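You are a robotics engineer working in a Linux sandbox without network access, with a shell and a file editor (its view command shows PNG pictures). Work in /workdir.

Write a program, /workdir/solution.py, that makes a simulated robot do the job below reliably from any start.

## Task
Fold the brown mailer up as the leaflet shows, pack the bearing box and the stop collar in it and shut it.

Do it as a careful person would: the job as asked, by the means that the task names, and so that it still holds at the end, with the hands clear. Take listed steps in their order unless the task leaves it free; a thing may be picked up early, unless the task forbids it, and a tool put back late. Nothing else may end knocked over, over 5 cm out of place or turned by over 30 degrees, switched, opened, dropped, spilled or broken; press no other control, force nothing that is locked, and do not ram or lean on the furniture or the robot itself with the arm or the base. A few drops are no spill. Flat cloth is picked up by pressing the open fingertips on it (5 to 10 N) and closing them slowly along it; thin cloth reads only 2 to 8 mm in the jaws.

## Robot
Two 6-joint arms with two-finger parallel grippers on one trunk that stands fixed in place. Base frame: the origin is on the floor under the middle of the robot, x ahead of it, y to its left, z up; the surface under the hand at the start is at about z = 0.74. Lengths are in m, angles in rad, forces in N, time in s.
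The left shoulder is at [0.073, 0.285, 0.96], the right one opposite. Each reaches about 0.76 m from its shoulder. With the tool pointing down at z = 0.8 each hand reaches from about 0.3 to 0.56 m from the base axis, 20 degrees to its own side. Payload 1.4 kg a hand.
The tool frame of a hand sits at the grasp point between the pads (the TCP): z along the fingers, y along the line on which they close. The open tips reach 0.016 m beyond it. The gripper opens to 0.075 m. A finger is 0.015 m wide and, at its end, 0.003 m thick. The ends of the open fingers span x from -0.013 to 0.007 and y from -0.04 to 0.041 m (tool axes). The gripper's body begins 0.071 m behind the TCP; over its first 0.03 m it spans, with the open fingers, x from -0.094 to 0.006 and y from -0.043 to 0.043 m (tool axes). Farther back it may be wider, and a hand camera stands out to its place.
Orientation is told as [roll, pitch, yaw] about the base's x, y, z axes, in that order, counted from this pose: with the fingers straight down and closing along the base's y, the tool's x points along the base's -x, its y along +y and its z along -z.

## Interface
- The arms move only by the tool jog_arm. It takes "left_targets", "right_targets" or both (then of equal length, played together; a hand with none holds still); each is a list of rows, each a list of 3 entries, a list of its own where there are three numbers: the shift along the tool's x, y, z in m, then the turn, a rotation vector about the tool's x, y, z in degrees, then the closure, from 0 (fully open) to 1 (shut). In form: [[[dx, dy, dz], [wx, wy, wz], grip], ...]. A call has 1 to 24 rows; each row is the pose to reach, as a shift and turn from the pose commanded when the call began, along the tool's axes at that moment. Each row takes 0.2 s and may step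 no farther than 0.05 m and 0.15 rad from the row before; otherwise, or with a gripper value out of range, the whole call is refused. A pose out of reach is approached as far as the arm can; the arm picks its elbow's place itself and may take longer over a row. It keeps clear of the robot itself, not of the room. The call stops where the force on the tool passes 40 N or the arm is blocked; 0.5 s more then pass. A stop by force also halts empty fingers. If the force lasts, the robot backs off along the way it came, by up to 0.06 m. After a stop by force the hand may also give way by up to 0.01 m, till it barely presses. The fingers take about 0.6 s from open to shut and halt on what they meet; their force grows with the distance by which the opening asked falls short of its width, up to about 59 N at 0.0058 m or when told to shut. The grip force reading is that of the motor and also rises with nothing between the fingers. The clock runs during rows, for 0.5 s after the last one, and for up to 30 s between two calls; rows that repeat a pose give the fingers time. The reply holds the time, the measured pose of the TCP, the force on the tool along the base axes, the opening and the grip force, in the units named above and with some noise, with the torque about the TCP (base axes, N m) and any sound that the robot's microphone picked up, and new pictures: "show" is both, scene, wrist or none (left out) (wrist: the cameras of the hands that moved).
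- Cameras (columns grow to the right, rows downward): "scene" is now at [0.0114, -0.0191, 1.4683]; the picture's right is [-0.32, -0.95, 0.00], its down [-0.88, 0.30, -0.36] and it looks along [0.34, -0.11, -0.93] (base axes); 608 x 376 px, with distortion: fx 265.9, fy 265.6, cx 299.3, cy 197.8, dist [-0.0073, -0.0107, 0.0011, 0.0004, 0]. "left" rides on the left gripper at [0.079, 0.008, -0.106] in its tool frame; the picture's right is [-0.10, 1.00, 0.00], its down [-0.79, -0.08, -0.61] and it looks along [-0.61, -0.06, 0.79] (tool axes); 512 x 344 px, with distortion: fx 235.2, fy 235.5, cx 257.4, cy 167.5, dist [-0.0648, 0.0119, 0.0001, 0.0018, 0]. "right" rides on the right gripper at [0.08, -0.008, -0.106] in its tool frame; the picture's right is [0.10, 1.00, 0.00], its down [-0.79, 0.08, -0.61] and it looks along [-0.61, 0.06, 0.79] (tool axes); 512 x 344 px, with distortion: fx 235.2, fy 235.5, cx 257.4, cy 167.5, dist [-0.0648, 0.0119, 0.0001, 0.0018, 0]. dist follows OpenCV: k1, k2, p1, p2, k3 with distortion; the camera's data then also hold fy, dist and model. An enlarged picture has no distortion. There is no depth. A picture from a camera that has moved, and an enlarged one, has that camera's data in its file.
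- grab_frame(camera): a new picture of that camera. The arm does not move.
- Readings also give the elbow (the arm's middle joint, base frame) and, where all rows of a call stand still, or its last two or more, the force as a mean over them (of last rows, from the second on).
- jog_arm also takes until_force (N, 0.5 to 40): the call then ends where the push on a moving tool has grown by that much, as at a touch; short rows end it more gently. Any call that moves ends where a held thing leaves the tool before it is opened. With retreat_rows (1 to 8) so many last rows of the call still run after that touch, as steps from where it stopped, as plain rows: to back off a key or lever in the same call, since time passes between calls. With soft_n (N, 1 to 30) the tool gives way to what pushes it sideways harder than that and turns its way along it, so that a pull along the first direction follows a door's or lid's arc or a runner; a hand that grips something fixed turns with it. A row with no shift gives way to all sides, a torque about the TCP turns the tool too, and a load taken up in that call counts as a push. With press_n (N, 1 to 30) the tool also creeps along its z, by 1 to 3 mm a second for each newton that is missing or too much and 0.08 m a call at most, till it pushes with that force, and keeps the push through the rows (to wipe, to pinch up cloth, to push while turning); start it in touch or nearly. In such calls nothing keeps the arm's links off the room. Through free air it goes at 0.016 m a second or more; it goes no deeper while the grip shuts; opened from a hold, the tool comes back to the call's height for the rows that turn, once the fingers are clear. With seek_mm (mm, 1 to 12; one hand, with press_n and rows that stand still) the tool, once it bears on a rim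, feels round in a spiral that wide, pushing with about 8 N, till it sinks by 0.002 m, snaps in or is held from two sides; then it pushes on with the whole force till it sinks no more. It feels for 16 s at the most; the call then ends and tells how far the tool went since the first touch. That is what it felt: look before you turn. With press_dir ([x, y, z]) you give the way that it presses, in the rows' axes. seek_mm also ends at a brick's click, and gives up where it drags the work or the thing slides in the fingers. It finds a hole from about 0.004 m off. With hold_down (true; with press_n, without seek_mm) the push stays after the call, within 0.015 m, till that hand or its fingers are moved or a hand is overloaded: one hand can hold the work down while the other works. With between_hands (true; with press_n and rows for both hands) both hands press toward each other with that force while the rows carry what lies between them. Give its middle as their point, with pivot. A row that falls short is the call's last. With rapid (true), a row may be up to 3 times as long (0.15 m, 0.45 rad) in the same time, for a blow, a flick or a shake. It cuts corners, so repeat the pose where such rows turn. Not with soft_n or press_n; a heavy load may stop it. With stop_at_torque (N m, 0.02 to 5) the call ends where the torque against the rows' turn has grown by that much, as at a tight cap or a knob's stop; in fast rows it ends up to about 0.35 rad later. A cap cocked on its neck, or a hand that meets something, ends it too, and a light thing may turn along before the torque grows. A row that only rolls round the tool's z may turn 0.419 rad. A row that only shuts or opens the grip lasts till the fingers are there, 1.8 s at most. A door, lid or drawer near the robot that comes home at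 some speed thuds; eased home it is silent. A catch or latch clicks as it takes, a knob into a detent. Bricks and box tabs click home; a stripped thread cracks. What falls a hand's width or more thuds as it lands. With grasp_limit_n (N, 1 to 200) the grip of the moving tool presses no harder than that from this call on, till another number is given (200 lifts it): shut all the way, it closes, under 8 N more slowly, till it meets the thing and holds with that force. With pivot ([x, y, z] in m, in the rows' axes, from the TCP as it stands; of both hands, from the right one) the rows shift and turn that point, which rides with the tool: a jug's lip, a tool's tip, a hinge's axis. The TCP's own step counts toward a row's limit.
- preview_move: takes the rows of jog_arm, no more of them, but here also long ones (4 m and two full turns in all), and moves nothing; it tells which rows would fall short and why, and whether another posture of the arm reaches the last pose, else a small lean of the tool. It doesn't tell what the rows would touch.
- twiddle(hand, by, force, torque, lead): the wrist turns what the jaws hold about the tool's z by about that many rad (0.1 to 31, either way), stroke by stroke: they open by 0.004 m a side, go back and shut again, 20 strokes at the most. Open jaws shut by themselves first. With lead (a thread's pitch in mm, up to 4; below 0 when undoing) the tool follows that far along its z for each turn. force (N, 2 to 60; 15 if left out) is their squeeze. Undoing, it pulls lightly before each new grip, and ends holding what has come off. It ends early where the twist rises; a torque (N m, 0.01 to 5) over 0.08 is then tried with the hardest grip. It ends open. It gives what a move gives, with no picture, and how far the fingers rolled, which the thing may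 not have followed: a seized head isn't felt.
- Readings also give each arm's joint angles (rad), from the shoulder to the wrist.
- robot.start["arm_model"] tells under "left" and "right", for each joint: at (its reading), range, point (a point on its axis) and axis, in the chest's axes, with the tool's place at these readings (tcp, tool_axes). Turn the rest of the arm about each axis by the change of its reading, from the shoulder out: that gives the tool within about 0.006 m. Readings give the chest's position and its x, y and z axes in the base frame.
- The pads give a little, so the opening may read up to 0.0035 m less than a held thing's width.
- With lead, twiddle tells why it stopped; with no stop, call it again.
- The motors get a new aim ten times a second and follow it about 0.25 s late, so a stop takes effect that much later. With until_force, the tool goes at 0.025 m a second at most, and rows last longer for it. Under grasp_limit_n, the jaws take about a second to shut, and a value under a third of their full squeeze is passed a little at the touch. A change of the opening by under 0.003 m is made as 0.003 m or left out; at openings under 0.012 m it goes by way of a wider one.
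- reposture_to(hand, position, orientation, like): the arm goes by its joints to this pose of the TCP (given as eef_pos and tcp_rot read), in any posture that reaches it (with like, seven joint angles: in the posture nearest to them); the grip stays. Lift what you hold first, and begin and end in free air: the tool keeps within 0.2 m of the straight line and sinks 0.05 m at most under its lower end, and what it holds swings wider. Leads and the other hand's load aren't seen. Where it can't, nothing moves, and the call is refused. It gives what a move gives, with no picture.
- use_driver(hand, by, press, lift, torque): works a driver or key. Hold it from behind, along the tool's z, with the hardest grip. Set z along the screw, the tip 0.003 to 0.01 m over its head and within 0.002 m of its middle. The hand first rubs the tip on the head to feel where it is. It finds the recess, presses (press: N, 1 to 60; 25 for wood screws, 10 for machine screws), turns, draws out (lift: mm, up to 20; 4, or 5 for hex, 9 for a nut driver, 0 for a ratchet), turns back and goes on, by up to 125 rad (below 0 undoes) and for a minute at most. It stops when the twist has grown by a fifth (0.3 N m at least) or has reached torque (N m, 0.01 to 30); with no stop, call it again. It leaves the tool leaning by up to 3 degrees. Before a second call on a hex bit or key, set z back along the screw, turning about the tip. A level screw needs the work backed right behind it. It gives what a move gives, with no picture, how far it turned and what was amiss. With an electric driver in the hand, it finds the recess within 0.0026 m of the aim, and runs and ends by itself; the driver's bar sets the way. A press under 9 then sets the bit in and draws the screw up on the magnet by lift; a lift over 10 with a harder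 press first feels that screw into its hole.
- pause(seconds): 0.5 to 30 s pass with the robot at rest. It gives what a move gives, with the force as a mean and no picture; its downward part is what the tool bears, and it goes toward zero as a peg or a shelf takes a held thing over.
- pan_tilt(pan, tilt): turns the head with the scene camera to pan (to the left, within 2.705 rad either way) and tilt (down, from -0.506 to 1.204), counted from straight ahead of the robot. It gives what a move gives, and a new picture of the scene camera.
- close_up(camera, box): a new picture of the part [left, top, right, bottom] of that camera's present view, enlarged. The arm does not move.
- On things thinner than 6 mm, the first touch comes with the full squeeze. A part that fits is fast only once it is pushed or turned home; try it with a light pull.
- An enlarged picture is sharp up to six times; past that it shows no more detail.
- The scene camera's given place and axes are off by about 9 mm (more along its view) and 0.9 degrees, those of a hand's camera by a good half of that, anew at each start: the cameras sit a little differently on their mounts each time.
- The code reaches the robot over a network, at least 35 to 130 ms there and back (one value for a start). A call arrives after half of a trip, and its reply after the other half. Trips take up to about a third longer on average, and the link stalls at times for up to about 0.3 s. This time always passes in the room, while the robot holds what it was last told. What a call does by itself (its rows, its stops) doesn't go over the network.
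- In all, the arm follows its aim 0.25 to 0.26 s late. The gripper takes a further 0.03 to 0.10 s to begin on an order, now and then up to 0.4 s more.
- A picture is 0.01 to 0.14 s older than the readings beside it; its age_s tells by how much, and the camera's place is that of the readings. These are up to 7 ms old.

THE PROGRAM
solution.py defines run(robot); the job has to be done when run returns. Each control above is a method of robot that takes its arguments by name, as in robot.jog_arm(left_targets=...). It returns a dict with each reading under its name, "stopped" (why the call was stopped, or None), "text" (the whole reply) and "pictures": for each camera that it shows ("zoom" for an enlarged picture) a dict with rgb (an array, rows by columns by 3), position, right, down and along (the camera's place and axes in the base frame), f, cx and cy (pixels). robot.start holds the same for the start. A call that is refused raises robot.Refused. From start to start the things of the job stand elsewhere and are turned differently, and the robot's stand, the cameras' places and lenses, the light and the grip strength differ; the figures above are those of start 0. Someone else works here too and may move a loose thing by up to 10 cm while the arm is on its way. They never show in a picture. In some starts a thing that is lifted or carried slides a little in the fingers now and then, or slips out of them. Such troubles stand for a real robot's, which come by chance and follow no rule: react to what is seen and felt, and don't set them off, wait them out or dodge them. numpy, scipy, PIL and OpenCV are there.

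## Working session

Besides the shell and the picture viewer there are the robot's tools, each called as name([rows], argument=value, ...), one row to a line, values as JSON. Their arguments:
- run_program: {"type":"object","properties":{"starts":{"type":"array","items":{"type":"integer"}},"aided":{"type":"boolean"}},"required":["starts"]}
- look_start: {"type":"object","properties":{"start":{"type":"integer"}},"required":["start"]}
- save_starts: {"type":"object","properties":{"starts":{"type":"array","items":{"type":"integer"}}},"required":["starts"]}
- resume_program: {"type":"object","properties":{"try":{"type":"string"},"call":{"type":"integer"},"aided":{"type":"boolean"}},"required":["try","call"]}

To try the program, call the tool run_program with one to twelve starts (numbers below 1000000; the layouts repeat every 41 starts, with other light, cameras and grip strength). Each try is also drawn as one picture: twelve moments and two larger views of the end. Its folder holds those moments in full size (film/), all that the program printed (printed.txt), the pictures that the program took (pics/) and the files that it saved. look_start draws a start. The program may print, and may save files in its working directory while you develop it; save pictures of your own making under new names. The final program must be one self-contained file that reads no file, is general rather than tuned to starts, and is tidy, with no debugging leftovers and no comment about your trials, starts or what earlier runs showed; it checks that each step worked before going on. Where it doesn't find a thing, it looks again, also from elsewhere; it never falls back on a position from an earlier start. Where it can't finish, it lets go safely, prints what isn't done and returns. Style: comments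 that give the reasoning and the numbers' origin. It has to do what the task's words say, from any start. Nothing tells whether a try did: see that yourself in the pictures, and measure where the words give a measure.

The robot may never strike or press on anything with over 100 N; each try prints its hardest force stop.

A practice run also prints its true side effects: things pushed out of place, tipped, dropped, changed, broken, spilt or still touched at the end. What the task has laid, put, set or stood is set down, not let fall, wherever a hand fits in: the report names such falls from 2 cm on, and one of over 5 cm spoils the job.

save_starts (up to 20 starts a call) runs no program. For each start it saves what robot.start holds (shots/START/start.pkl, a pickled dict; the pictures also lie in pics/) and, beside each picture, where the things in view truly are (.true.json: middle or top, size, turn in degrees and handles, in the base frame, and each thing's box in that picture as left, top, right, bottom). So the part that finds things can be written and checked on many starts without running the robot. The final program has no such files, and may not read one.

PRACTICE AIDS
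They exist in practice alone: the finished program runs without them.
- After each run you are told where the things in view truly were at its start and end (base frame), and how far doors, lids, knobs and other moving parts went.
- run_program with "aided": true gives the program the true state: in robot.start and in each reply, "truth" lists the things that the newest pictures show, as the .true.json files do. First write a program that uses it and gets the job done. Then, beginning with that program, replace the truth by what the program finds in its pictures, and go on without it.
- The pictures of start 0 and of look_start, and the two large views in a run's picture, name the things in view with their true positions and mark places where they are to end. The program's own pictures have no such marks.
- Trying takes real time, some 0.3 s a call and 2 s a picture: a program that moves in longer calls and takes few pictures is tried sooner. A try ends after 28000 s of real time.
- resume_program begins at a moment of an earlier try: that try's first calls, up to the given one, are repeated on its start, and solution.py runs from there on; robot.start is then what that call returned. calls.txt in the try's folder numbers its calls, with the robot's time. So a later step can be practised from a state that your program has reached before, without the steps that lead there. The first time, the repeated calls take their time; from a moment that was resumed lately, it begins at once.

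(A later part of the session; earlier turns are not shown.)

```bash
cd /workdir; cat src/g_job.py src/l_run.py
```

```text
from f_rig import *  #DEV


# ---------------------------------------------------------------- finding things

# Lean, roll and height of the hand for the calibration views: between them they move every joint.
SIGHTS = (((10, -10, 0), 110), ((35, 0, 20), 75), ((15, -20, 85), 100), ((20, -15, -40), 90))


class Job:
    """What is known of the mailer and the goods, and the looks and touches that all steps share."""

    def __init__(self, robot):
        self.rig = Rig(robot)
        self.place, self.angles = vec(400, 0, AHEAD), {}      # mid-bench, until the blank is found
        self.tries = 0      # how often the present step has failed
        self.items = goods()

    def resting(self, hand):
        """Up and to the side, out of the scene camera's view of the mailer."""
        return Way.at((0, np.clip(self.place[1], -110, 110), AHEAD), (-300 * SIDE[hand], 340, 210), (0, 0, 0), OPENING)

    def rest(self, *hands):
        hands = hands or tuple(SIDE)
        self.rig.go({hand: self.resting(hand) for hand in hands})
        for hand in sorted(self.rig.unsure & set(hands)):
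            self.rig.confirm(hand)
        self.rig.resting |= set(hands)

    def retreat(self):
        """Opens the jaws a little and draws each hand back along its fingers, then rests."""
        rig = self.rig
        rig.gripping.clear()
        for hand in sorted(set(SIDE) - rig.resting, key=lambda hand: -rig.point(hand)[2]):
            here = Way.of(rig.tool(hand), min(rig.width(hand) + 16 * (rig.width(hand) > 1), OPENING))
            back = here.but(here.point - 70 * here.pose[:3, 2])
            with suppress(Missed):
                rig.go({hand: [here] * 3 + [back, back.raised(max(TABLE + 130 - back.point[2], 0))]}, step=25, grasp_limit_n=200)
        for hand in 2 * tuple(SIDE):
            if hand not in rig.resting:
                with suppress(Missed):
                    self.rest(hand)

    def attempt(self, action, *arguments):
        """Does something; if a move is stopped, gets clear so that the state can be looked at."""
        try:
            action(*arguments)
            self.rest()
            return True
        except Missed as trouble:
            log('MISSED', action.__name__, trouble)
            self.retreat()
            return False

    def stand_aside(self):
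        """Takes both hands out of the view of the whole bench, and gives a picture of it."""
        self.rig.go({hand: [Way.at((0, 0, AHEAD), (-420 * s, 340, 215), (0, -10, 0), OPENING),
                            Way.at((0, 0, AHEAD), (-600 * s, 240, 220), (20 * s, -10, 40 * s), OPENING)]
                     for hand, s in SIDE.items()})
        return self.rig.scene_picture()

    def survey(self):
        """Finds the flat blank and calibrates on it, anew if it has not lain still meanwhile."""
        rig = self.rig
        for _ in range(3):
            picture = self.stand_aside()
            self.place, share = match_mailer(picture, {}, vec(400, -50), 300, np.arange(-180, 180, 4))
            log('blank', self.place, round(share, 2))
            if share < 0.4:
                continue
            rig.bench = Bench(picture, self.place)
            enough = self.attempt(self.calibrate)
            picture = self.stand_aside()
            self.locate()
            shift = self.place - rig.calibration.place
            if enough and np.linalg.norm(shift[:2]) < 5 and abs(wrap(shift[2])) < 1.5:
                rig.bench = Bench(picture, self.place)
                return
        raise Failed('the flat mailer could not be found and measured')

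    def calibrate(self):
        """Shows the blank to all cameras. Each hand needs at least three good views of it."""
        rig = self.rig
        rig.calibration.begin(self.place)
        enough = rig.calibration.add(rig.close_up(np.vstack(footprint(self.place, {}))))
        spots = block((-90, -45, 0, 45, 90), range(-40, 161, 20), (0,))
        for hand in SIDE:
            s = -SIDE[hand]
            for lap, ((lean_x, lean_y, roll), height) in enumerate(SIGHTS * 2):
                if lap >= len(SIGHTS):
                    rig.calibration.review()
                    if rig.calibration.views(hand) >= 4:
                        break
                lean = (s * lean_x, lean_y, s * roll)
                sight = attitude(*lean) @ (-73, 0, 122)     # from the middle of the view to the fingertips
                ways = [Way.at((*spot[:2], AHEAD), (height + 5 * lap * (lap >= len(SIGHTS))) * sight / sight[2], lean, OPENING)
                        for spot in apply(on_table(self.place), spots)]
                room = rig.room(hand, np.array([way.pose for way in ways]))
                cost = np.hypot(2 * spots[:, 0], spots[:, 1] - 70) + [abs(way.point[0] - 400) for way in ways]
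                if room.max() > 12:
                    rig.go({hand: ways[np.where(room > 12, cost, np.inf).argmin()]}, settle=2)
                    rig.calibration.add(rig.hand_picture(hand))
            enough &= rig.calibration.views(hand) >= 3
            self.rest(hand)
        self.place = rig.calibration.place
        log('calibrated', round(rig.calibration.cost), self.place, *(a.errors[:6].round(1) for a in rig.arms.values()))
        if not enough:
            raise Missed('too few views of the blank were usable')

    def locate(self, *names):
        """Measures the mailer's place and the named folds in an enlarged scene picture."""
        rig = self.rig
        for _ in range(3):
            corners = np.vstack(footprint(self.place, self.angles))
            picture = rig.close_up(np.vstack([corners + shift for shift in block((-15, 15), (-15, 15), (0,))]))
            camera, brown = inverse(picture.pose), warmth(cv2.GaussianBlur(picture.rgb, (0, 0), 1)) > BROWN
            seen = picture.hidden == 0

            def model(x):
                angles = {**self.angles, **dict(zip(names, x[3:]))}
                return [{name: camera @ on_table(x[:3]) @ T for name, T in panel_poses(angles).items()}]

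            def overlap(x):
                cover = card_cover(picture, model(x)[0]) > 0
                return np.sum(cover & brown & seen) / max(np.sum((cover | brown) & seen), 1)

            def fitted(x):
                fit = EdgeFit([picture], model, x, [15, 15, 5] + [20] * len(names), (20, 14, 9, 5, 3, 2))
                log('locate', names, fit.x.round(1), 'moved', (fit.x[:3] - self.place).round(1), fit.count(), round(fit.share(), 2), 'iou', round(overlap(fit.x), 3), self.true())
                return fit.x

            x = fitted(np.r_[self.place, [self.angles.get(name, 0) for name in names]])
            # Edges are sought only near the model, so a fold that stands quite otherwise is found by its area.
            for k in range(3, len(x)):
                other = max((np.r_[x[:k], fold, x[k + 1:]] for fold in range(-30, 111, 10)), key=overlap)
                if overlap(other) > overlap(x) + 0.004:
                    x = max(x, fitted(other), key=overlap)
            self.picture = picture  #DEV
            if overlap(x) > 0.75:
                self.place = x[:3]
                self.angles.update(zip(names, x[3:]))
                return
            yaws = self.place[2] + np.arange(-44, 45, 4)
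            self.place, _ = match_mailer(rig.scene_picture(), self.angles, self.place[:2], 140, yaws)
            log('searched', self.place, _)
        raise Failed('the mailer does not look as it should')

    def see(self, item, picture, around=None, floor=0):
        """Looks for the item in a picture and notes its place; tells whether it was found."""
        spot = item.spot(picture, self.rig.bench, around)
        if spot is None:
            return False
        if picture is self.rig.overview:
            picture = self.rig.close_up(block((-65, 65), (-65, 65), (0,)) + (*spot, TABLE))
        ends = np.array([picture.pose[:3, 3], (*spot, TABLE + 10)])
        frames = {name: on_table(self.place) @ T for name, T in panel_poses(self.angles).items()}
        screens = [apply(T, RINGS[name]) for name, T in frames.items() if apply(inverse(T), ends)[:, 2].prod() < 0]
        picture.hide(screens, max(5, int(picture.focal[0] / 130)))
        place = item.fit(picture, spot, floor)
        if place is not None:
            item.place = place
        return place is not None

    def find(self, item):
        """Looks for the item over the whole bench, then with the hand cameras where the robot hides it."""
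        rig = self.rig
        if self.see(item, self.stand_aside()):
            return
        for out, roll in ((470, 70), (180, -60), (330, 0), (150, 75)):
            for hand, s in SIDE.items():
                rig.go({hand: Way.at((0, 0, AHEAD), (-out * s, 330, 200), (0, 0, -roll * s), OPENING)}, settle=1)
                found = self.see(item, rig.hand_picture(hand))
                self.rest(hand)
                if found:
                    return
        raise Failed(f'the {item.name} cannot be found')

    def way(self, hand, point, lean, width=0, finger=0, force=(0, 0, 0)):
        """A waypoint in the mailer frame, written for the right hand and mirrored for the left."""
        s = -SIDE[hand]
        flip = vec(s, 1, 1)
        return Way.at(self.place, flip * point, vec(s, 1, s) * lean, width, s * finger, flip * force)

    def tip(self, hand):
        """Where the hand's point is, in the coordinates of way()."""
        return apply(inverse(on_table(self.place)), self.rig.point(hand)) * (-SIDE[hand], 1, 1)

    def touch(self, hand, way, height=70):
        """Comes down on a waypoint. Joint friction keeps the hand up to 5 mm above its aim."""
        self.rig.go({hand: [way.raised(height), way.raised(12)]})
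        self.rig.go({hand: way.raised(-7)}, step=7, settle=1)

    def hold(self, hand, spot, lean=(25, 0, 90), width=OPENING, force=20, height=70):
        way = self.way(hand, (*spot, CARD), lean, width)
        self.touch(hand, way, height)
        self.rig.go({hand: self.rig.here(hand, force * unit(0.6 * way.pose[:3, 2] - UP))}, step=14, settle=1)
        self.st('hold', hand)

    def let_go(self, hand, shift=(0, 0, 60)):
        here = self.rig.here(hand)
        shift = turn(2, self.place[2]) @ (vec(-SIDE[hand], 1, 1) * shift)
        self.rig.go({hand: [here, here.but(here.point + shift)]}, step=25)

    def peel(self, hand, edge, heading, to, lean=0, opening=OPENING):
        rig, edge, out = self.rig, vec(*edge, 0), vec(cos(heading), sin(heading), 0)
        inner = -1 if heading < -45 else 1
        level = rot(lean * out) @ attitude(0, 0, heading + 90 * (1 - inner))
        gap = 6 + 4 * self.tries
        middle = edge + (gap - opening / 2) * out + (CARD / 2 + 6 * abs(sin(lean))) * UP
        down = self.way(hand, middle, attitude_of(rot(-2.5 * np.cross(out, UP)) @ level), opening)
        side = -SIDE[hand] * inner
        hinge, press = np.cross(-side * down.pose[:3, 1], UP), unit(0.4 * down.pose[:3, 2] - UP)
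        self.touch(hand, down)
        self.cop('touch', hand)
        for _ in range(2):
            rig.go({hand: rig.here(hand, 26 * press, side * opening / 4)}, step=14, settle=2)
            self.cop('down', hand)
        rig.gripping.add(hand)
        rig.go({hand: rig.way[hand].but(width=opening - 4)}, settle=4, grasp_limit_n=9)
        self.cop('closed', hand)
        width = rig.width(hand)
        pivot = Way.of(rig.tool(hand), width, side * width / 2)
        rig.play([{hand: pivot.turned(tilt * hinge).but(force=(26 - 4 * tilt / to) * press)}
                  for tilt in (-1, -0.5, *np.linspace(-0.2, 1.6, 10), 2.2, 3, *np.linspace(4, to, 10))])
        self.cop('tilted', hand)
        held = rig.width(hand) > opening - gap - 15
        rig.gripping.discard(hand)
        rig.play([{hand: rig.way[hand].but(force=force * press, width=opening)} for force in (20, 16, 12, 8, 4)], grasp_limit_n=200)
        rig.go({hand: [rig.here(hand).raised(8), down.raised(60)]}, step=25)
        if not held:
            raise Missed('the finger did not catch the edge of the card')

    def snap(self, tag, half=170, centre=(0, 0, 40)):  #DEV
        p = self.rig.close_up(apply(on_table(self.place), block((-half, half), (-half * .6, half * .6), (0,)) + centre))  #DEV
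        cv2.imwrite(f'{self.rig.calls:03d}_{tag}.png', p.rgb[..., ::-1].astype(np.uint8))  #DEV
    #DEV<
    def true(self):
        T=self.rig.truth; ab=lambda n:''.join(w[0] for w in n.split()).upper() if ' ' in n else n
        if 'brown mailer' not in T: return ''
        m=T['brown mailer']
        return '| '+' '.join(f"{ab(n)}={T[n]['now']:.0f}" for n in sorted(self.rig.fresh) if 'now' in T[n] and abs(T[n]['now'])>0.6)+f" M{[round(1000*c) for c in m['centre']]} {m['yaw']}"+(f" tilt {m['tilt']}" if m['tilt'] else '')
    def cop(self,tag,hand):
        if isinstance(self.rig,Rehearsal): return
        rig=self.rig; T=rig.tool(hand); F=T[:3,:3].T@rig.load(hand); M=T[:3,:3].T@np.array(rig.reply[hand+'_moment'])*1000; G=inverse(on_table(self.place))@T; w=rig.width(hand)
        log(rig.calls,tag,'cop %.0f'%((M[0]+16*F[1])/F[2]) if abs(F[2])>2 else '','F',F.round(1),'tips',*(apply(G,(0,k*w/2,16)).round(1) for k in (1,-1)),'w%.1f'%w,'g',rig.reply[hand+'_gripper_force'],self.true())
    def st(self,tag,*hands):
        if isinstance(self.rig,Rehearsal): return
        rig=self.rig; F=inverse(on_table(self.place))
        log(rig.calls,f"{rig.reply['t']:.0f}s",tag,*(f"{h[0]} {apply(F,rig.point(h)).round(1)} e{(F[:3,:3]@(rig.point(h)-rig.way[h].point)).round(0)} F{(F[:3,:3]@rig.load(h)).round(1)} w{rig.width(h):.1f}" for h in hands or SIDE),self.true())
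    def save(self,tag=''):
        j=copy(self); j.rig=copy(self.rig); r=j.rig; r.robot=None; r.reply={k:v for k,v in r.reply.items() if k!='pictures'}; r.pictures=[]
        r.calibration=copy(r.calibration); r.calibration.sights=[]; r.calibration.mounts={}
        pickle.dump(j,open(f'state_{r.calls}.pkl','wb')); log('SAVED',r.calls,tag,f"{r.reply['t']:.0f}s")
    @classmethod
    def restore(cls,robot,run,n):
        j=pickle.load(open(f'/workdir/runs/{run}/state_{n}.pkl','rb')); j.__class__=cls; j.rig.robot=robot; return j
    #DEV>
from k_goods import *  #DEV


# ---------------------------------------------------------------- the whole job

def steps_for(worker):
    """The leaflet's steps in order; the goods go in before the first wing is folded."""
    other = OTHER[worker]
    return [('lift_back', worker), ('lift_front', worker), ('fold_back', worker), ('fold_front', worker),
            ('ear_in', worker, 'back'), ('ear_in', other, 'back'), ('ear_in', worker, 'front'), ('ear_in', other, 'front'),
            ('stand_walls', other), ('side_wall', other), ('press_home', other), ('side_wall', worker), ('press_home', worker),
            ('reach_in',), ('fold_wing', other), ('fold_wing', worker), ('shut', worker)]


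def aims(name, hand, wall=None):
    """The folds that are measured after a step, with the range in which each has to stand."""
    return {'lift_back': {'back': (33, 120)},
            'lift_front': {'front': (22, 120), 'back': (30, 120)},
            'fold_back': {'back': (84, 115), 'lid': (-45, -8), 'front': (15, 120)},
            'fold_front': {'front': (84, 115), 'back': (80, 115), 'lid': (-45, 0)},
            'ear_in': {f'{hand} {wall} ear': (50, 120), 'front': (70, 115), 'back': (70, 115)},
            'stand_walls': {'back': (85, 115)},
            'press_home': {f'{hand} outer': (78, 102)},
            'side_wall': {f'{hand} outer': (78, 102), 'lid': (-45, 20)},
            'fold_wing': {f'{hand} wing': (80, 120), 'lid': (-45, 20), 'tuck': (-30, 120)},
            'shut': {'lid': (85, 105), 'tuck': (75, 120)}}[name]


class Foreman(Packer):
    """Plans where each step is done, has it done, and checks it before the next."""

    def plan(self, worker):
        """Goes through the job in thought: (rating, scripts, outlines of the ground that it takes up)."""
        scripts, states = [], [{}]
        for step in steps_for(worker):
            scripts.append(Script(self, step, states[-1]))
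            states.append(scripts[-1].angles)
        place, done, rating, ground = self.place, 0, 0, []
        while done < len(scripts):
            goal, room, count = self.choose_place(scripts[done:], place)
            strokes = self.plan_strokes(place, states[done], goal) if 'right outer' not in states[done] else []
            if 'right outer' not in states[done]:
                rating -= max(remoteness(strokes[-1][0][-1] if strokes else place, goal) - 10, 0)
            log('plan', worker, scripts[done].step, goal, round(room), count, len(strokes))
            for path, grips in strokes:
                for frame, spot in zip(on_table(path), path):
                    ground += low_card(spot, states[done])
                    ground += [apply(frame, block((-25, 25), (-25, 25), (0,))[[0, 1, 3, 2]] + (*grip[:2], 0)) for grip in grips.values()]
            for script in scripts[done:done + count]:
                if script.step[0] not in ('reach_in', 'fold_wing', 'shut'):
                    ground += script.low_parts(goal)
            rating += min(room, 15) - 20 - 3 * max(-room, 0)
            place, done = goal, done + count
        return rating, scripts, ground

    def clear_ground(self, ground):
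        """Parks the goods where neither blank nor hands will touch them."""
        grid = self.rig.bench.grid
        distance = grid.distance(grid.fill(ground))
        for item in self.items:
            for tries in range(6):
                if grid.lookup(distance, item.place) > 45 and self.packing_hand(item)[0] > 5:
                    break
                spot = self.free_spot(item, lambda points: grid.lookup(distance, points))
                log('park', item.name, item.place, spot, grid.lookup(distance, spot))
                if np.linalg.norm(spot - item.place[:2]) < 20:
                    break
                if not self.attempt(self.park, item, spot):
                    self.attempt(self.find, item)
            else:
                raise Failed(f'the {item.name} could not be moved out of the way')

    def make_room(self, scripts, wanted=ROOMY - 6):
        """Moves the mailer unless the next step has room where it is."""
        goal = None
        for _ in range(10):
            room = scripts[0].room(self.rig, self.place[None])[0]
            if room > wanted and (goal is None or remoteness(self.place, goal) < 25):
                break
            if goal is None:
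                goal, best, _ = self.choose_place(scripts, self.place)
            log('make room', round(room), goal, round(best))
            if room > best - 6 and remoteness(self.place, goal) < 25:
                break
            if any(self.angles.get(f'{hand} outer', 0) > 45 for hand in SIDE):
                self.attempt(self.drag, goal)
            elif stroke := self.plan_stroke(self.place, self.angles, goal, [item.place for item in self.items]):
                self.attempt(self.slide, *stroke)
            elif len(scripts) > 1:      # no slide leads there, so a place for the next step alone must do
                goal, scripts = None, scripts[:1]
            else:
                break
            self.locate()
        log('room', scripts[0].step, round(room))
        if room < -12:
            raise Failed('there is no room on the bench for the next fold')

    def fold(self, scripts):
        """Has the next step done, up to four times, until the folds stand as they should."""
        name, *arguments = scripts[0].step
        ranges = aims(name, *arguments)
        for tries in range(4):
            self.tries = tries
            if tries:
                self.make_room(scripts[:1], 26)
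            else:
                self.make_room(scripts)
            self.save(f'before {name}')  #DEV
            before = self.place
            self.attempt(getattr(self, name), *arguments)
            self.locate(*ranges)
            # A front ear stands against card in the picture. One that jams shoves the mailer along instead.
            jammed = name == 'ear_in' and remoteness(self.place, before) > 16 and tries < 2
            loose = name == 'press_home' and not self.rig.clicks
            if not jammed and not loose and all(low <= self.angles[fold] <= high for fold, (low, high) in ranges.items()):
                log('DONE', scripts[0].step, {k: round(self.angles[k]) for k in ranges}, self.true())
                return
            log('NOT DONE', scripts[0].step, {k: round(self.angles[k]) for k in ranges}, self.true())
            for hand in SIDE:       # a side wall that has not caught unrolls as it falls back
                if (outer := self.angles.get(f'{hand} outer', 0)) < 75:
                    self.angles[f'{hand} top'], self.angles[f'{hand} inner'] = (47, 65) if outer > 30 else (0, 0)
        raise Failed(f'the step {name} did not succeed')

    def pack(self, item, scripts):
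        grid = self.rig.bench.grid
        for _ in range(8):
            ground = grid.distance(grid.fill(footprint(self.place, {})))
            if self.packing_hand(item)[0] > -5:
                self.make_room(scripts)
                self.attempt(self.stow, item)
            elif max(self.access(item).values()) > -8:
                self.attempt(self.park, item, self.free_spot(item, lambda points: grid.lookup(ground, points) - 30))
            else:
                self.attempt(self.drag, self.place + (*(50 * unit((self.place - item.place)[:2])), 0))
            self.locate()
            if self.packed(item):
                return
            self.attempt(self.find, item)
        raise Failed(f'the {item.name} could not be packed')

    def prepare(self):
        self.survey()
        for item in self.items:
            if not self.see(item, self.rig.overview):
                self.find(item)
        self.attempt(self.rest)
        self.map_reach()
        _, self.scripts, ground = max((self.plan(worker) for worker in ('right', 'left')), key=lambda plan: plan[0])
        self.clear_ground(ground)
        self.locate()

    def work(self, first=0):
        for k in range(first, len(self.scripts)):
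            self.k = k  #DEV
            if self.scripts[k].step[0] == 'reach_in':
                self.make_room(self.scripts[k:])
                self.save('before pack')  #DEV
                for item in self.items:
                    self.pack(item, self.scripts[k:])
            else:
                self.fold(self.scripts[k:])
```

```bash
cd /workdir; W=230 ./lg 085_start8 '^blank' 75
```

```text
blank [392 -194 -68] 1.07
sight None 240 0.95
sight left 106 0.86
 fingers 0 [0.3 0.7 0.3 -0 0 -0]
sight left 115 0.86
 fingers 18 [2.9 5.2 3 0 0.2 0.1]
sight left 163 0.94
 fingers 22 [3.5 3.5 2 0 0.1 0.1]
sight left 85 0.98
 fingers 21 [1.8 5.1 3.4 0.1 0.2 0.1]
review [0.3 46.4 3.3 2.5 5.4]
sight left 106 0.86
 fingers 20 [0.9 9.9 1.2 0.2 -0.2 -0.2]
sight left 132 0.9
 fingers 18 [3.2 5.3 4.4 0.3 -0 -0.1]
sight right 127 0.98
 fingers 19 [-0 4.7 -0.9 -0.1 0 -0]
sight right 91 0.97
 fingers 12 [-0.5 4.4 -0.7 -0.1 -0 -0]
sight right 132 0.93
 fingers 22 [0.8 4.4 -2 -0.2 0 -0]
sight right 101 0.94
 fingers 23 [-0.9 5.2 -2 -0.5 0.4 -0.2]
calibrated 40 [382.08 -193.59 -69.33] [0.3 1 0.7 7 -1.5 1.8] [0.1 0.3 0.6 -0.7 1.1 -1]
locate () [382.1 -193.6 -69.3] moved [-0 0 0] 238 0.95 iou 0.968 | M[380, -196, 741] -69.0
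 item bearing box [392.9 217 38] miss 0.8 36
 item stop collar [550.3 -385.6 -10.4] miss 1.3 36
plan right ('lift_back', 'right') [370 -120 -100] 30 1 1
plan right ('lift_front', 'right') [450 -75 -100] 27 4 1
plan right ('ear_in', 'left', 'back') [450 -30 -90] 28 9 1
plan right ('fold_wing', 'left') [380 0 -92] 30 1 0
plan right ('fold_wing', 'right') [360 -15 -90] 31 2 0
plan left ('lift_back', 'left') [340 -45 -74] 36 1 1
plan left ('lift_front', 'left') [450 30 -88] 22 5 1
plan left ('ear_in', 'left', 'front') [450 -15 -90] 28 8 1
plan left ('fold_wing', 'right') [390 -45 -96] 31 1 0
plan left ('fold_wing', 'left') [380 0 -92] 31 2 0
park bearing box [392.85 217.01 38.04] [320 320] 60.725594
grasp bearing box left [392.85 217.01 38.04] 38.03544363517608 0 38 [0.391, 0.217, 0.749]
 item bearing box [387.3 222.8 37.6] miss 1.1 36
34 75s down l [-386.9 153.3 5.4] e[1 1 1] F[-0.8 -0.3 0.8] w75.0 | M[380, -196, 741] -69.0
35 78s grip l [-387.8 152.1 4.3] e[-0 0 0] F[0.1 -0.3 0.6] w53.6 | M[380, -196, 741] -69.0
37 81s carried l [-502.4 123.1 15.2] e[-0 -0 -1] F[0 -0.4 -0.7] w53.6 | M[380, -196, 741] -69.0
38 82s set l [-501 125.9 4.9] e[1 3 5] F[0.5 -0.2 3] w53.6 | M[380, -196, 741] -69.0
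 item bearing box [321.3 320.4 0.2] miss 0.8 36
park stop collar [550.27 -385.55 -10.38] [520 -480] 70.36279
grasp stop collar right [550.27 -385.55 -10.38] 0 20 36 [0.55, -0.389, 0.748]
 item stop collar [556.2 -384.8 -11.8] miss 1.8 36
45 92s down r [246.1 99.7 11.3] e[5 2 5] F[-0.2 -0.2 0.3] w75.0 | M[380, -196, 741] -69.0
46 95s grip r [244.5 100.1 10.4] e[3 2 4] F[-0.2 -0.4 0.6] w42.3 | M[380, -196, 741] -69.0
48 98s carried r [313.3 26.1 9.9] e[-4 -4 -8] F[-0.7 -0.8 -0.6] w42.3 | M[380, -196, 741] -69.0
49 99s set r [318 32.4 11.1] e[0 2 9] F[1 1.2 4] w42.3 | M[380, -196, 741] -69.0
 item stop collar [515.5 -478.1 -15.4] miss 1.8 36
locate () [382.1 -193.6 -69.3] moved [0 -0 -0] 239 0.95 iou 0.966 | M[380, -196, 741] -69.0
make room -168 [370 -120 -100] 30
56 112s in l [-150.8 -66.1 -0.4] e[-5 -3 1] F[-4.5 -0.9 0.4] w0.0 r [151.7 -68.6 1.7] e[6 -6 3] F[5.5 -0.8 3.9] w0.0 | M[385, -195, 742] -68.0
 lag [0 1] [-12 3]
 lag [-0 -2] [-1 -2]
58 119s slid l [-152.6 -66.2 -0.9] e[-7 -3 0] F[-2.5 -0.2 2.3] w0.0 r [149.8 -67.8 0.8] e[4 -5 2] F[3.1 1.3 2.2] w0.0 | M[375, -123, 742] -101.0
locate () [376.4 -121.7 -101.9] moved [6.4 -1.7 -1.9] 237 0.94 iou 0.975 | M[374, -123, 742] -102.0
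room ('lift_back', 'right') 24
SAVED 61 before lift_back 124s
63 touch cop -32 F [0 0.8 -4.7] tips [65.9 187.3 8] [140.4 187.7 4.3] w74.6 g 0.1 | M[374, -123, 742] -102.0
64 down cop -5 F [-9.9 3.4 -22.9] tips [66.6 191 7.3] [140.9 190.9 4.6] w74.4 g 0.0 | M[374, -123, 742] -102.0
65 down cop 17 F [-8.6 0.4 -24.4] tips [68.3 189.6 6] [142.7 189.5 4.1] w74.4 g 0.1 | M[374, -123, 742] -102.0
66 closed cop 14 F [-8.9 1.1 -23.7] tips [70 190.1 6.4] [139.4 189.9 4.4] w69.5 g 7.1 | M[374, -125, 742] -102.0
67 tilted cop 33 F [-6.2 -11.2 -17.9] tips [73.8 190.5 10.2] [125.8 190.2 39] w59.4 g 7.9 | RLW=36 M[374, -124, 742] -102.0
STOP 73 stopped in row 12 (left hand): the arm was blocked (hand on something outside); the commanded pose is now the measured one
MISSED lift_back stopped in row 12 (left hand): the arm was blocked (hand on something outside); the commanded pose is now the measured one
locate ('back',) [377.3 -124.7 -101.7 -0.1] moved [0.9 -3 0.3] 221 0.88 iou 0.968 | RLW=13 M[375, -127, 742] -102.0
NOT DONE ('lift_back', 'right') {'back': 0} | RLW=13 M[375, -127, 742] -102.0
make room 24 [370 -120 -100] 30
82 173s in l [-149.1 -72.4 -1.3] e[-3 -9 -0] F[-5.6 -1.5 2.9] w0.0 r [157.3 -77.9 0.9] e[11 -15 2] F[6.1 -1.2 4.3] w0.0 | M[376, -130, 742] -101.0
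 lag [-11 3] [-5 2]
 lag [1 -1] [-4 1]
```

```bash
cd /workdir; W=230 ./lg 085_start12 "^DONE \('press_home" 60; grep -E '^plan|^room|^make room' runs/085_start12/log.txt | tr -s ' '
```

```text
DONE ('press_home', 'left') {'left outer': 89} | LBE=90 LFE=90 RBE=80 RFE=88 RLW=18 M[428, -8, 741] -103.0
room ('side_wall', 'right') 37
SAVED 342 before side_wall 674s
344 touch cop -37 F [-0.3 0.5 -7.8] tips [161 -28.4 5.6] [228.6 -28.2 2.1] w67.7 g 0.0 | BW=88 FW=90 LFE=90 lid=-29 RBE=80 RFE=88 RLW=18 M[428, -8, 741] -103.0
 > 345 right hand out of reach, approached as far as the arm can: row 6 (row 6: the arm would meet the robot's body; short by 0.014 m and 0.052 rad)
MISSED side_wall a pose was out of reach
 > 346 right hand out of reach, approached as far as the arm can: row 5 (row 5: the arm would meet the robot's body; short by 0.025 m and 0.0 rad)
locate ('right outer', 'lid') [421.9 -14.3 -105.7 0.1 -27.9] moved [-6.1 -3.8 -2.8] 218 0.91 iou 0.875 | LBE=90 LFE=90 RBE=80 RFE=88 RLW=18 M[422, -12, 741] -106.0
NOT DONE ('side_wall', 'right') {'right outer': 0, 'lid': -28} | LBE=90 LFE=90 RBE=80 RFE=88 RLW=18 M[422, -12, 741] -106.0
make room 22 [440 -15 -106] 39
352 693s front wall r [29.5 -56.5 42.6] e[-1 -0 1] F[0 0.2 0.2] w2.9 | BW=88 FW=90 LBE=90 LFE=90 lid=-29 RBE=80 RFE=88 M[421, -12, 744] -106.0 tilt 2
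353 694s dragged r [31.2 -57.4 42.3] e[1 -1 0] F[1.4 -1.2 0] w2.9 | BW=88 FW=90 LBE=90 LFE=90 lid=-29 RBE=80 RFE=88 M[439, -11, 744] -106.0 tilt 3
locate () [437.8 -12.8 -105.3] moved [-2.2 2.2 0.7] 223 0.94 iou 0.892 | LBE=90 LFE=90 RBE=80 RFE=88 RLW=18 M[438, -10, 741] -106.0
room ('side_wall', 'right') 39
SAVED 357 before side_wall 700s
359 touch cop -39 F [-1.3 0.1 -8.5] tips [166.1 -26.8 5.5] [233.7 -26.7 2.1] w67.7 g 0.1 | BW=88 FW=90 LFE=90 lid=-30 RBE=80 RFE=88 RLW=18 M[438, -10, 741] -106.0
 > 360 right hand out of reach, approached as far as the arm can: row 6 (row 6: the arm would meet the robot's body; short by 0.01 m and 0.035 rad)
MISSED side_wall a pose was out of reach
 > 361 right hand out of reach, approached as far as the arm can: row 5 (row 5: the arm would meet the robot's body; short by 0.025 m and 0.0 rad)
locate ('right outer', 'lid') [431.4 -16.6 -107.8 -0.1 -27.9] moved [-6.4 -3.8 -2.5] 223 0.93 iou 0.887 | LBE=90 LFE=90 RBE=80 RFE=88 RLW=18 M[431, -14, 741] -108.0
NOT DONE ('side_wall', 'right') {'right outer': 0, 'lid': -28} | LBE=90 LFE=90 RBE=80 RFE=88 RLW=18 M[431, -14, 741] -108.0
make room 26 [440 -15 -106] 39
367 719s front wall r [30.5 -56.6 42.4] e[1 -0 0] F[0.3 0.1 0.2] w2.9 | BW=89 FW=90 LBE=90 LFE=90 lid=-30 RBE=80 RFE=88 M[432, -14, 744] -108.0 tilt 3
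368 721s dragged r [28.7 -55.3 43.7] e[-1 1 2] F[0.8 -0.7 1.3] w2.9 | BW=89 FW=90 LBE=90 LFE=90 lid=-30 RBE=80 RFE=88 M[441, -10, 744] -106.0 tilt 3
locate () [439.2 -12.6 -105.6] moved [-0.8 2.4 0.4] 225 0.94 iou 0.894 | LBE=90 LFE=90 RBE=80 RFE=88 RLW=18 M[439, -10, 741] -106.0
room ('side_wall', 'right') 40
SAVED 372 before side_wall 726s
374 touch cop -37 F [-1.1 0.5 -9] tips [170.3 -25.9 5.9] [237.5 -25.9 2.4] w67.3 g 0.0 | BW=89 FW=90 LFE=90 lid=-30 RBE=80 RFE=88 RLW=18 M[439, -10, 741] -106.0
 > 375 right hand out of reach, approached as far as the arm can: row 6 (row 6: the arm would meet the robot's body; short by 0.012 m and 0.035 rad)
MISSED side_wall a pose was out of reach
 > 376 right hand out of reach, approached as far as the arm can: row 5 (row 5: the arm would meet the robot's body; short by 0.025 m and 0.0 rad)
locate ('right outer', 'lid') [429.3 -20.5 -108.5 -0.2 -27.9] moved [-10 -7.9 -3] 222 0.93 iou 0.887 | LFE=90 RBE=80 RFE=88 RLW=18 M[429, -18, 741] -109.0
NOT DONE ('side_wall', 'right') {'right outer': 0, 'lid': -28} | LFE=90 RBE=80 RFE=88 RLW=18 M[429, -18, 741] -109.0
make room 21 [440 -30 -106] 39
382 746s front wall r [29.8 -56.3 42.8] e[-0 0 1] F[0.1 -0.1 0.1] w2.9 | BW=89 FW=89 LBE=90 LFE=90 lid=-30 RBE=80 RFE=88 M[429, -18, 743] -109.0 tilt 2
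383 747s dragged r [29 -54.3 43.1] e[-1 2 1] F[-0.1 0.2 0.4] w2.9 | BW=89 FW=89 LBE=90 LFE=90 lid=-30 RBE=80 RFE=88 M[441, -27, 744] -106.0 tilt 2
locate () [439.7 -29.3 -105.7] moved [-0.3 0.7 0.3] 218 0.92 iou 0.904 | LBE=90 LFE=90 RBE=80 RFE=88 RLW=18 M[440, -27, 741] -106.0
room ('side_wall', 'right') 40
SAVED 387 before side_wall 753s
389 touch cop -39 F [-1.5 -0.2 -10.7] tips [175.6 -26.3 4.7] [243.2 -26.1 1.5] w67.7 g 0.0 | BW=89 FW=89 LFE=90 lid=-30 RBE=80 RFE=88 RLW=18 M[440, -27, 741] -106.0
 > 390 right hand out of reach, approached as far as the arm can: row 6 (row 6: the arm would meet the robot's body; short by 0.011 m and 0.035 rad)
MISSED side_wall a pose was out of reach
 > 391 right hand out of reach, approached as far as the arm can: row 5 (row 5: the arm would meet the robot's body; short by 0.025 m and 0.0 rad)
locate ('right outer', 'lid') [431.7 -34.8 -108.9 -0.1 -27.7] moved [-8.1 -5.5 -3.2] 221 0.92 iou 0.893 | LFE=90 RBE=80 RFE=88 RLW=18 M[431, -32, 741] -109.0
NOT DONE ('side_wall', 'right') {'right outer': 0, 'lid': -28} | LFE=90 RBE=80 RFE=88 RLW=18 M[431, -32, 741] -109.0
Traceback (most recent call last):
 File "solution.py", line 6, in run
 j.prepare(); j.work(); log('FINISHED')
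 ~~~~~~^^
 File "/workdir/src/l_run.py", line 161, in work
 self.fold(self.scripts[k:])
 ~~~~~~~~~^^^^^^^^^^^^^^^^^^
 File "/workdir/src/l_run.py", line 122, in fold
 raise Failed(f'the step {name} did not succeed')
a_geom.Failed: the step side_wall did not succeed

plan right ('lift_back', 'right') [300. 45. -96.] 22 1 1
plan right ('lift_front', 'right') [450. 45. -92.] 30 1 1
plan right ('fold_back', 'right') [ 420. -60. -106.] 30 3 1
plan right ('ear_in', 'left', 'back') [430. -30. -84.] 30 2 1
plan right ('ear_in', 'left', 'front') [ 420. 0. -100.] 30 7 1
plan right ('fold_wing', 'left') [310. 30. -88.] 31 1 0
plan right ('fold_wing', 'right') [350. 0. -86.] 30 2 0
plan left ('lift_back', 'left') [300. 105. -84.] 22 1 2
plan left ('lift_front', 'left') [450. 120. -86.] 28 1 1
plan left ('fold_back', 'left') [440. 105. -74.] 32 3 1
plan left ('ear_in', 'right', 'back') [ 430. 30. -100.] 32 2 1
plan left ('ear_in', 'right', 'front') [430. 15. -84.] 30 7 1
plan left ('fold_wing', 'right') [370. 0. -88.] 30 1 0
plan left ('fold_wing', 'left') [350. 45. -84.] 27 2 0
make room -71 [300. 45. -96.] 22
room ('lift_back', 'right') 21
make room -63 [450. 45. -92.] 30
room ('lift_front', 'right') 26
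make room -37 [ 420. -60. -106.] 30
room ('fold_back', 'right') 27
room ('fold_front', 'right') 28
room ('ear_in', 'right', 'back') 44
make room -55 [430. -30. -84.] 30
room ('ear_in', 'left', 'back') 35
room ('ear_in', 'right', 'front') 25
make room -19 [ 420. 0. -100.] 30
room ('ear_in', 'left', 'front') 34
room ('stand_walls', 'left') 42
room ('side_wall', 'left') 29
room ('press_home', 'left') 69
room ('side_wall', 'right') 37
make room 22 [ 440. -15. -106.] 39
room ('side_wall', 'right') 39
make room 26 [ 440. -15. -106.] 39
room ('side_wall', 'right') 40
make room 21 [ 440. -30. -106.] 39
room ('side_wall', 'right') 40
```

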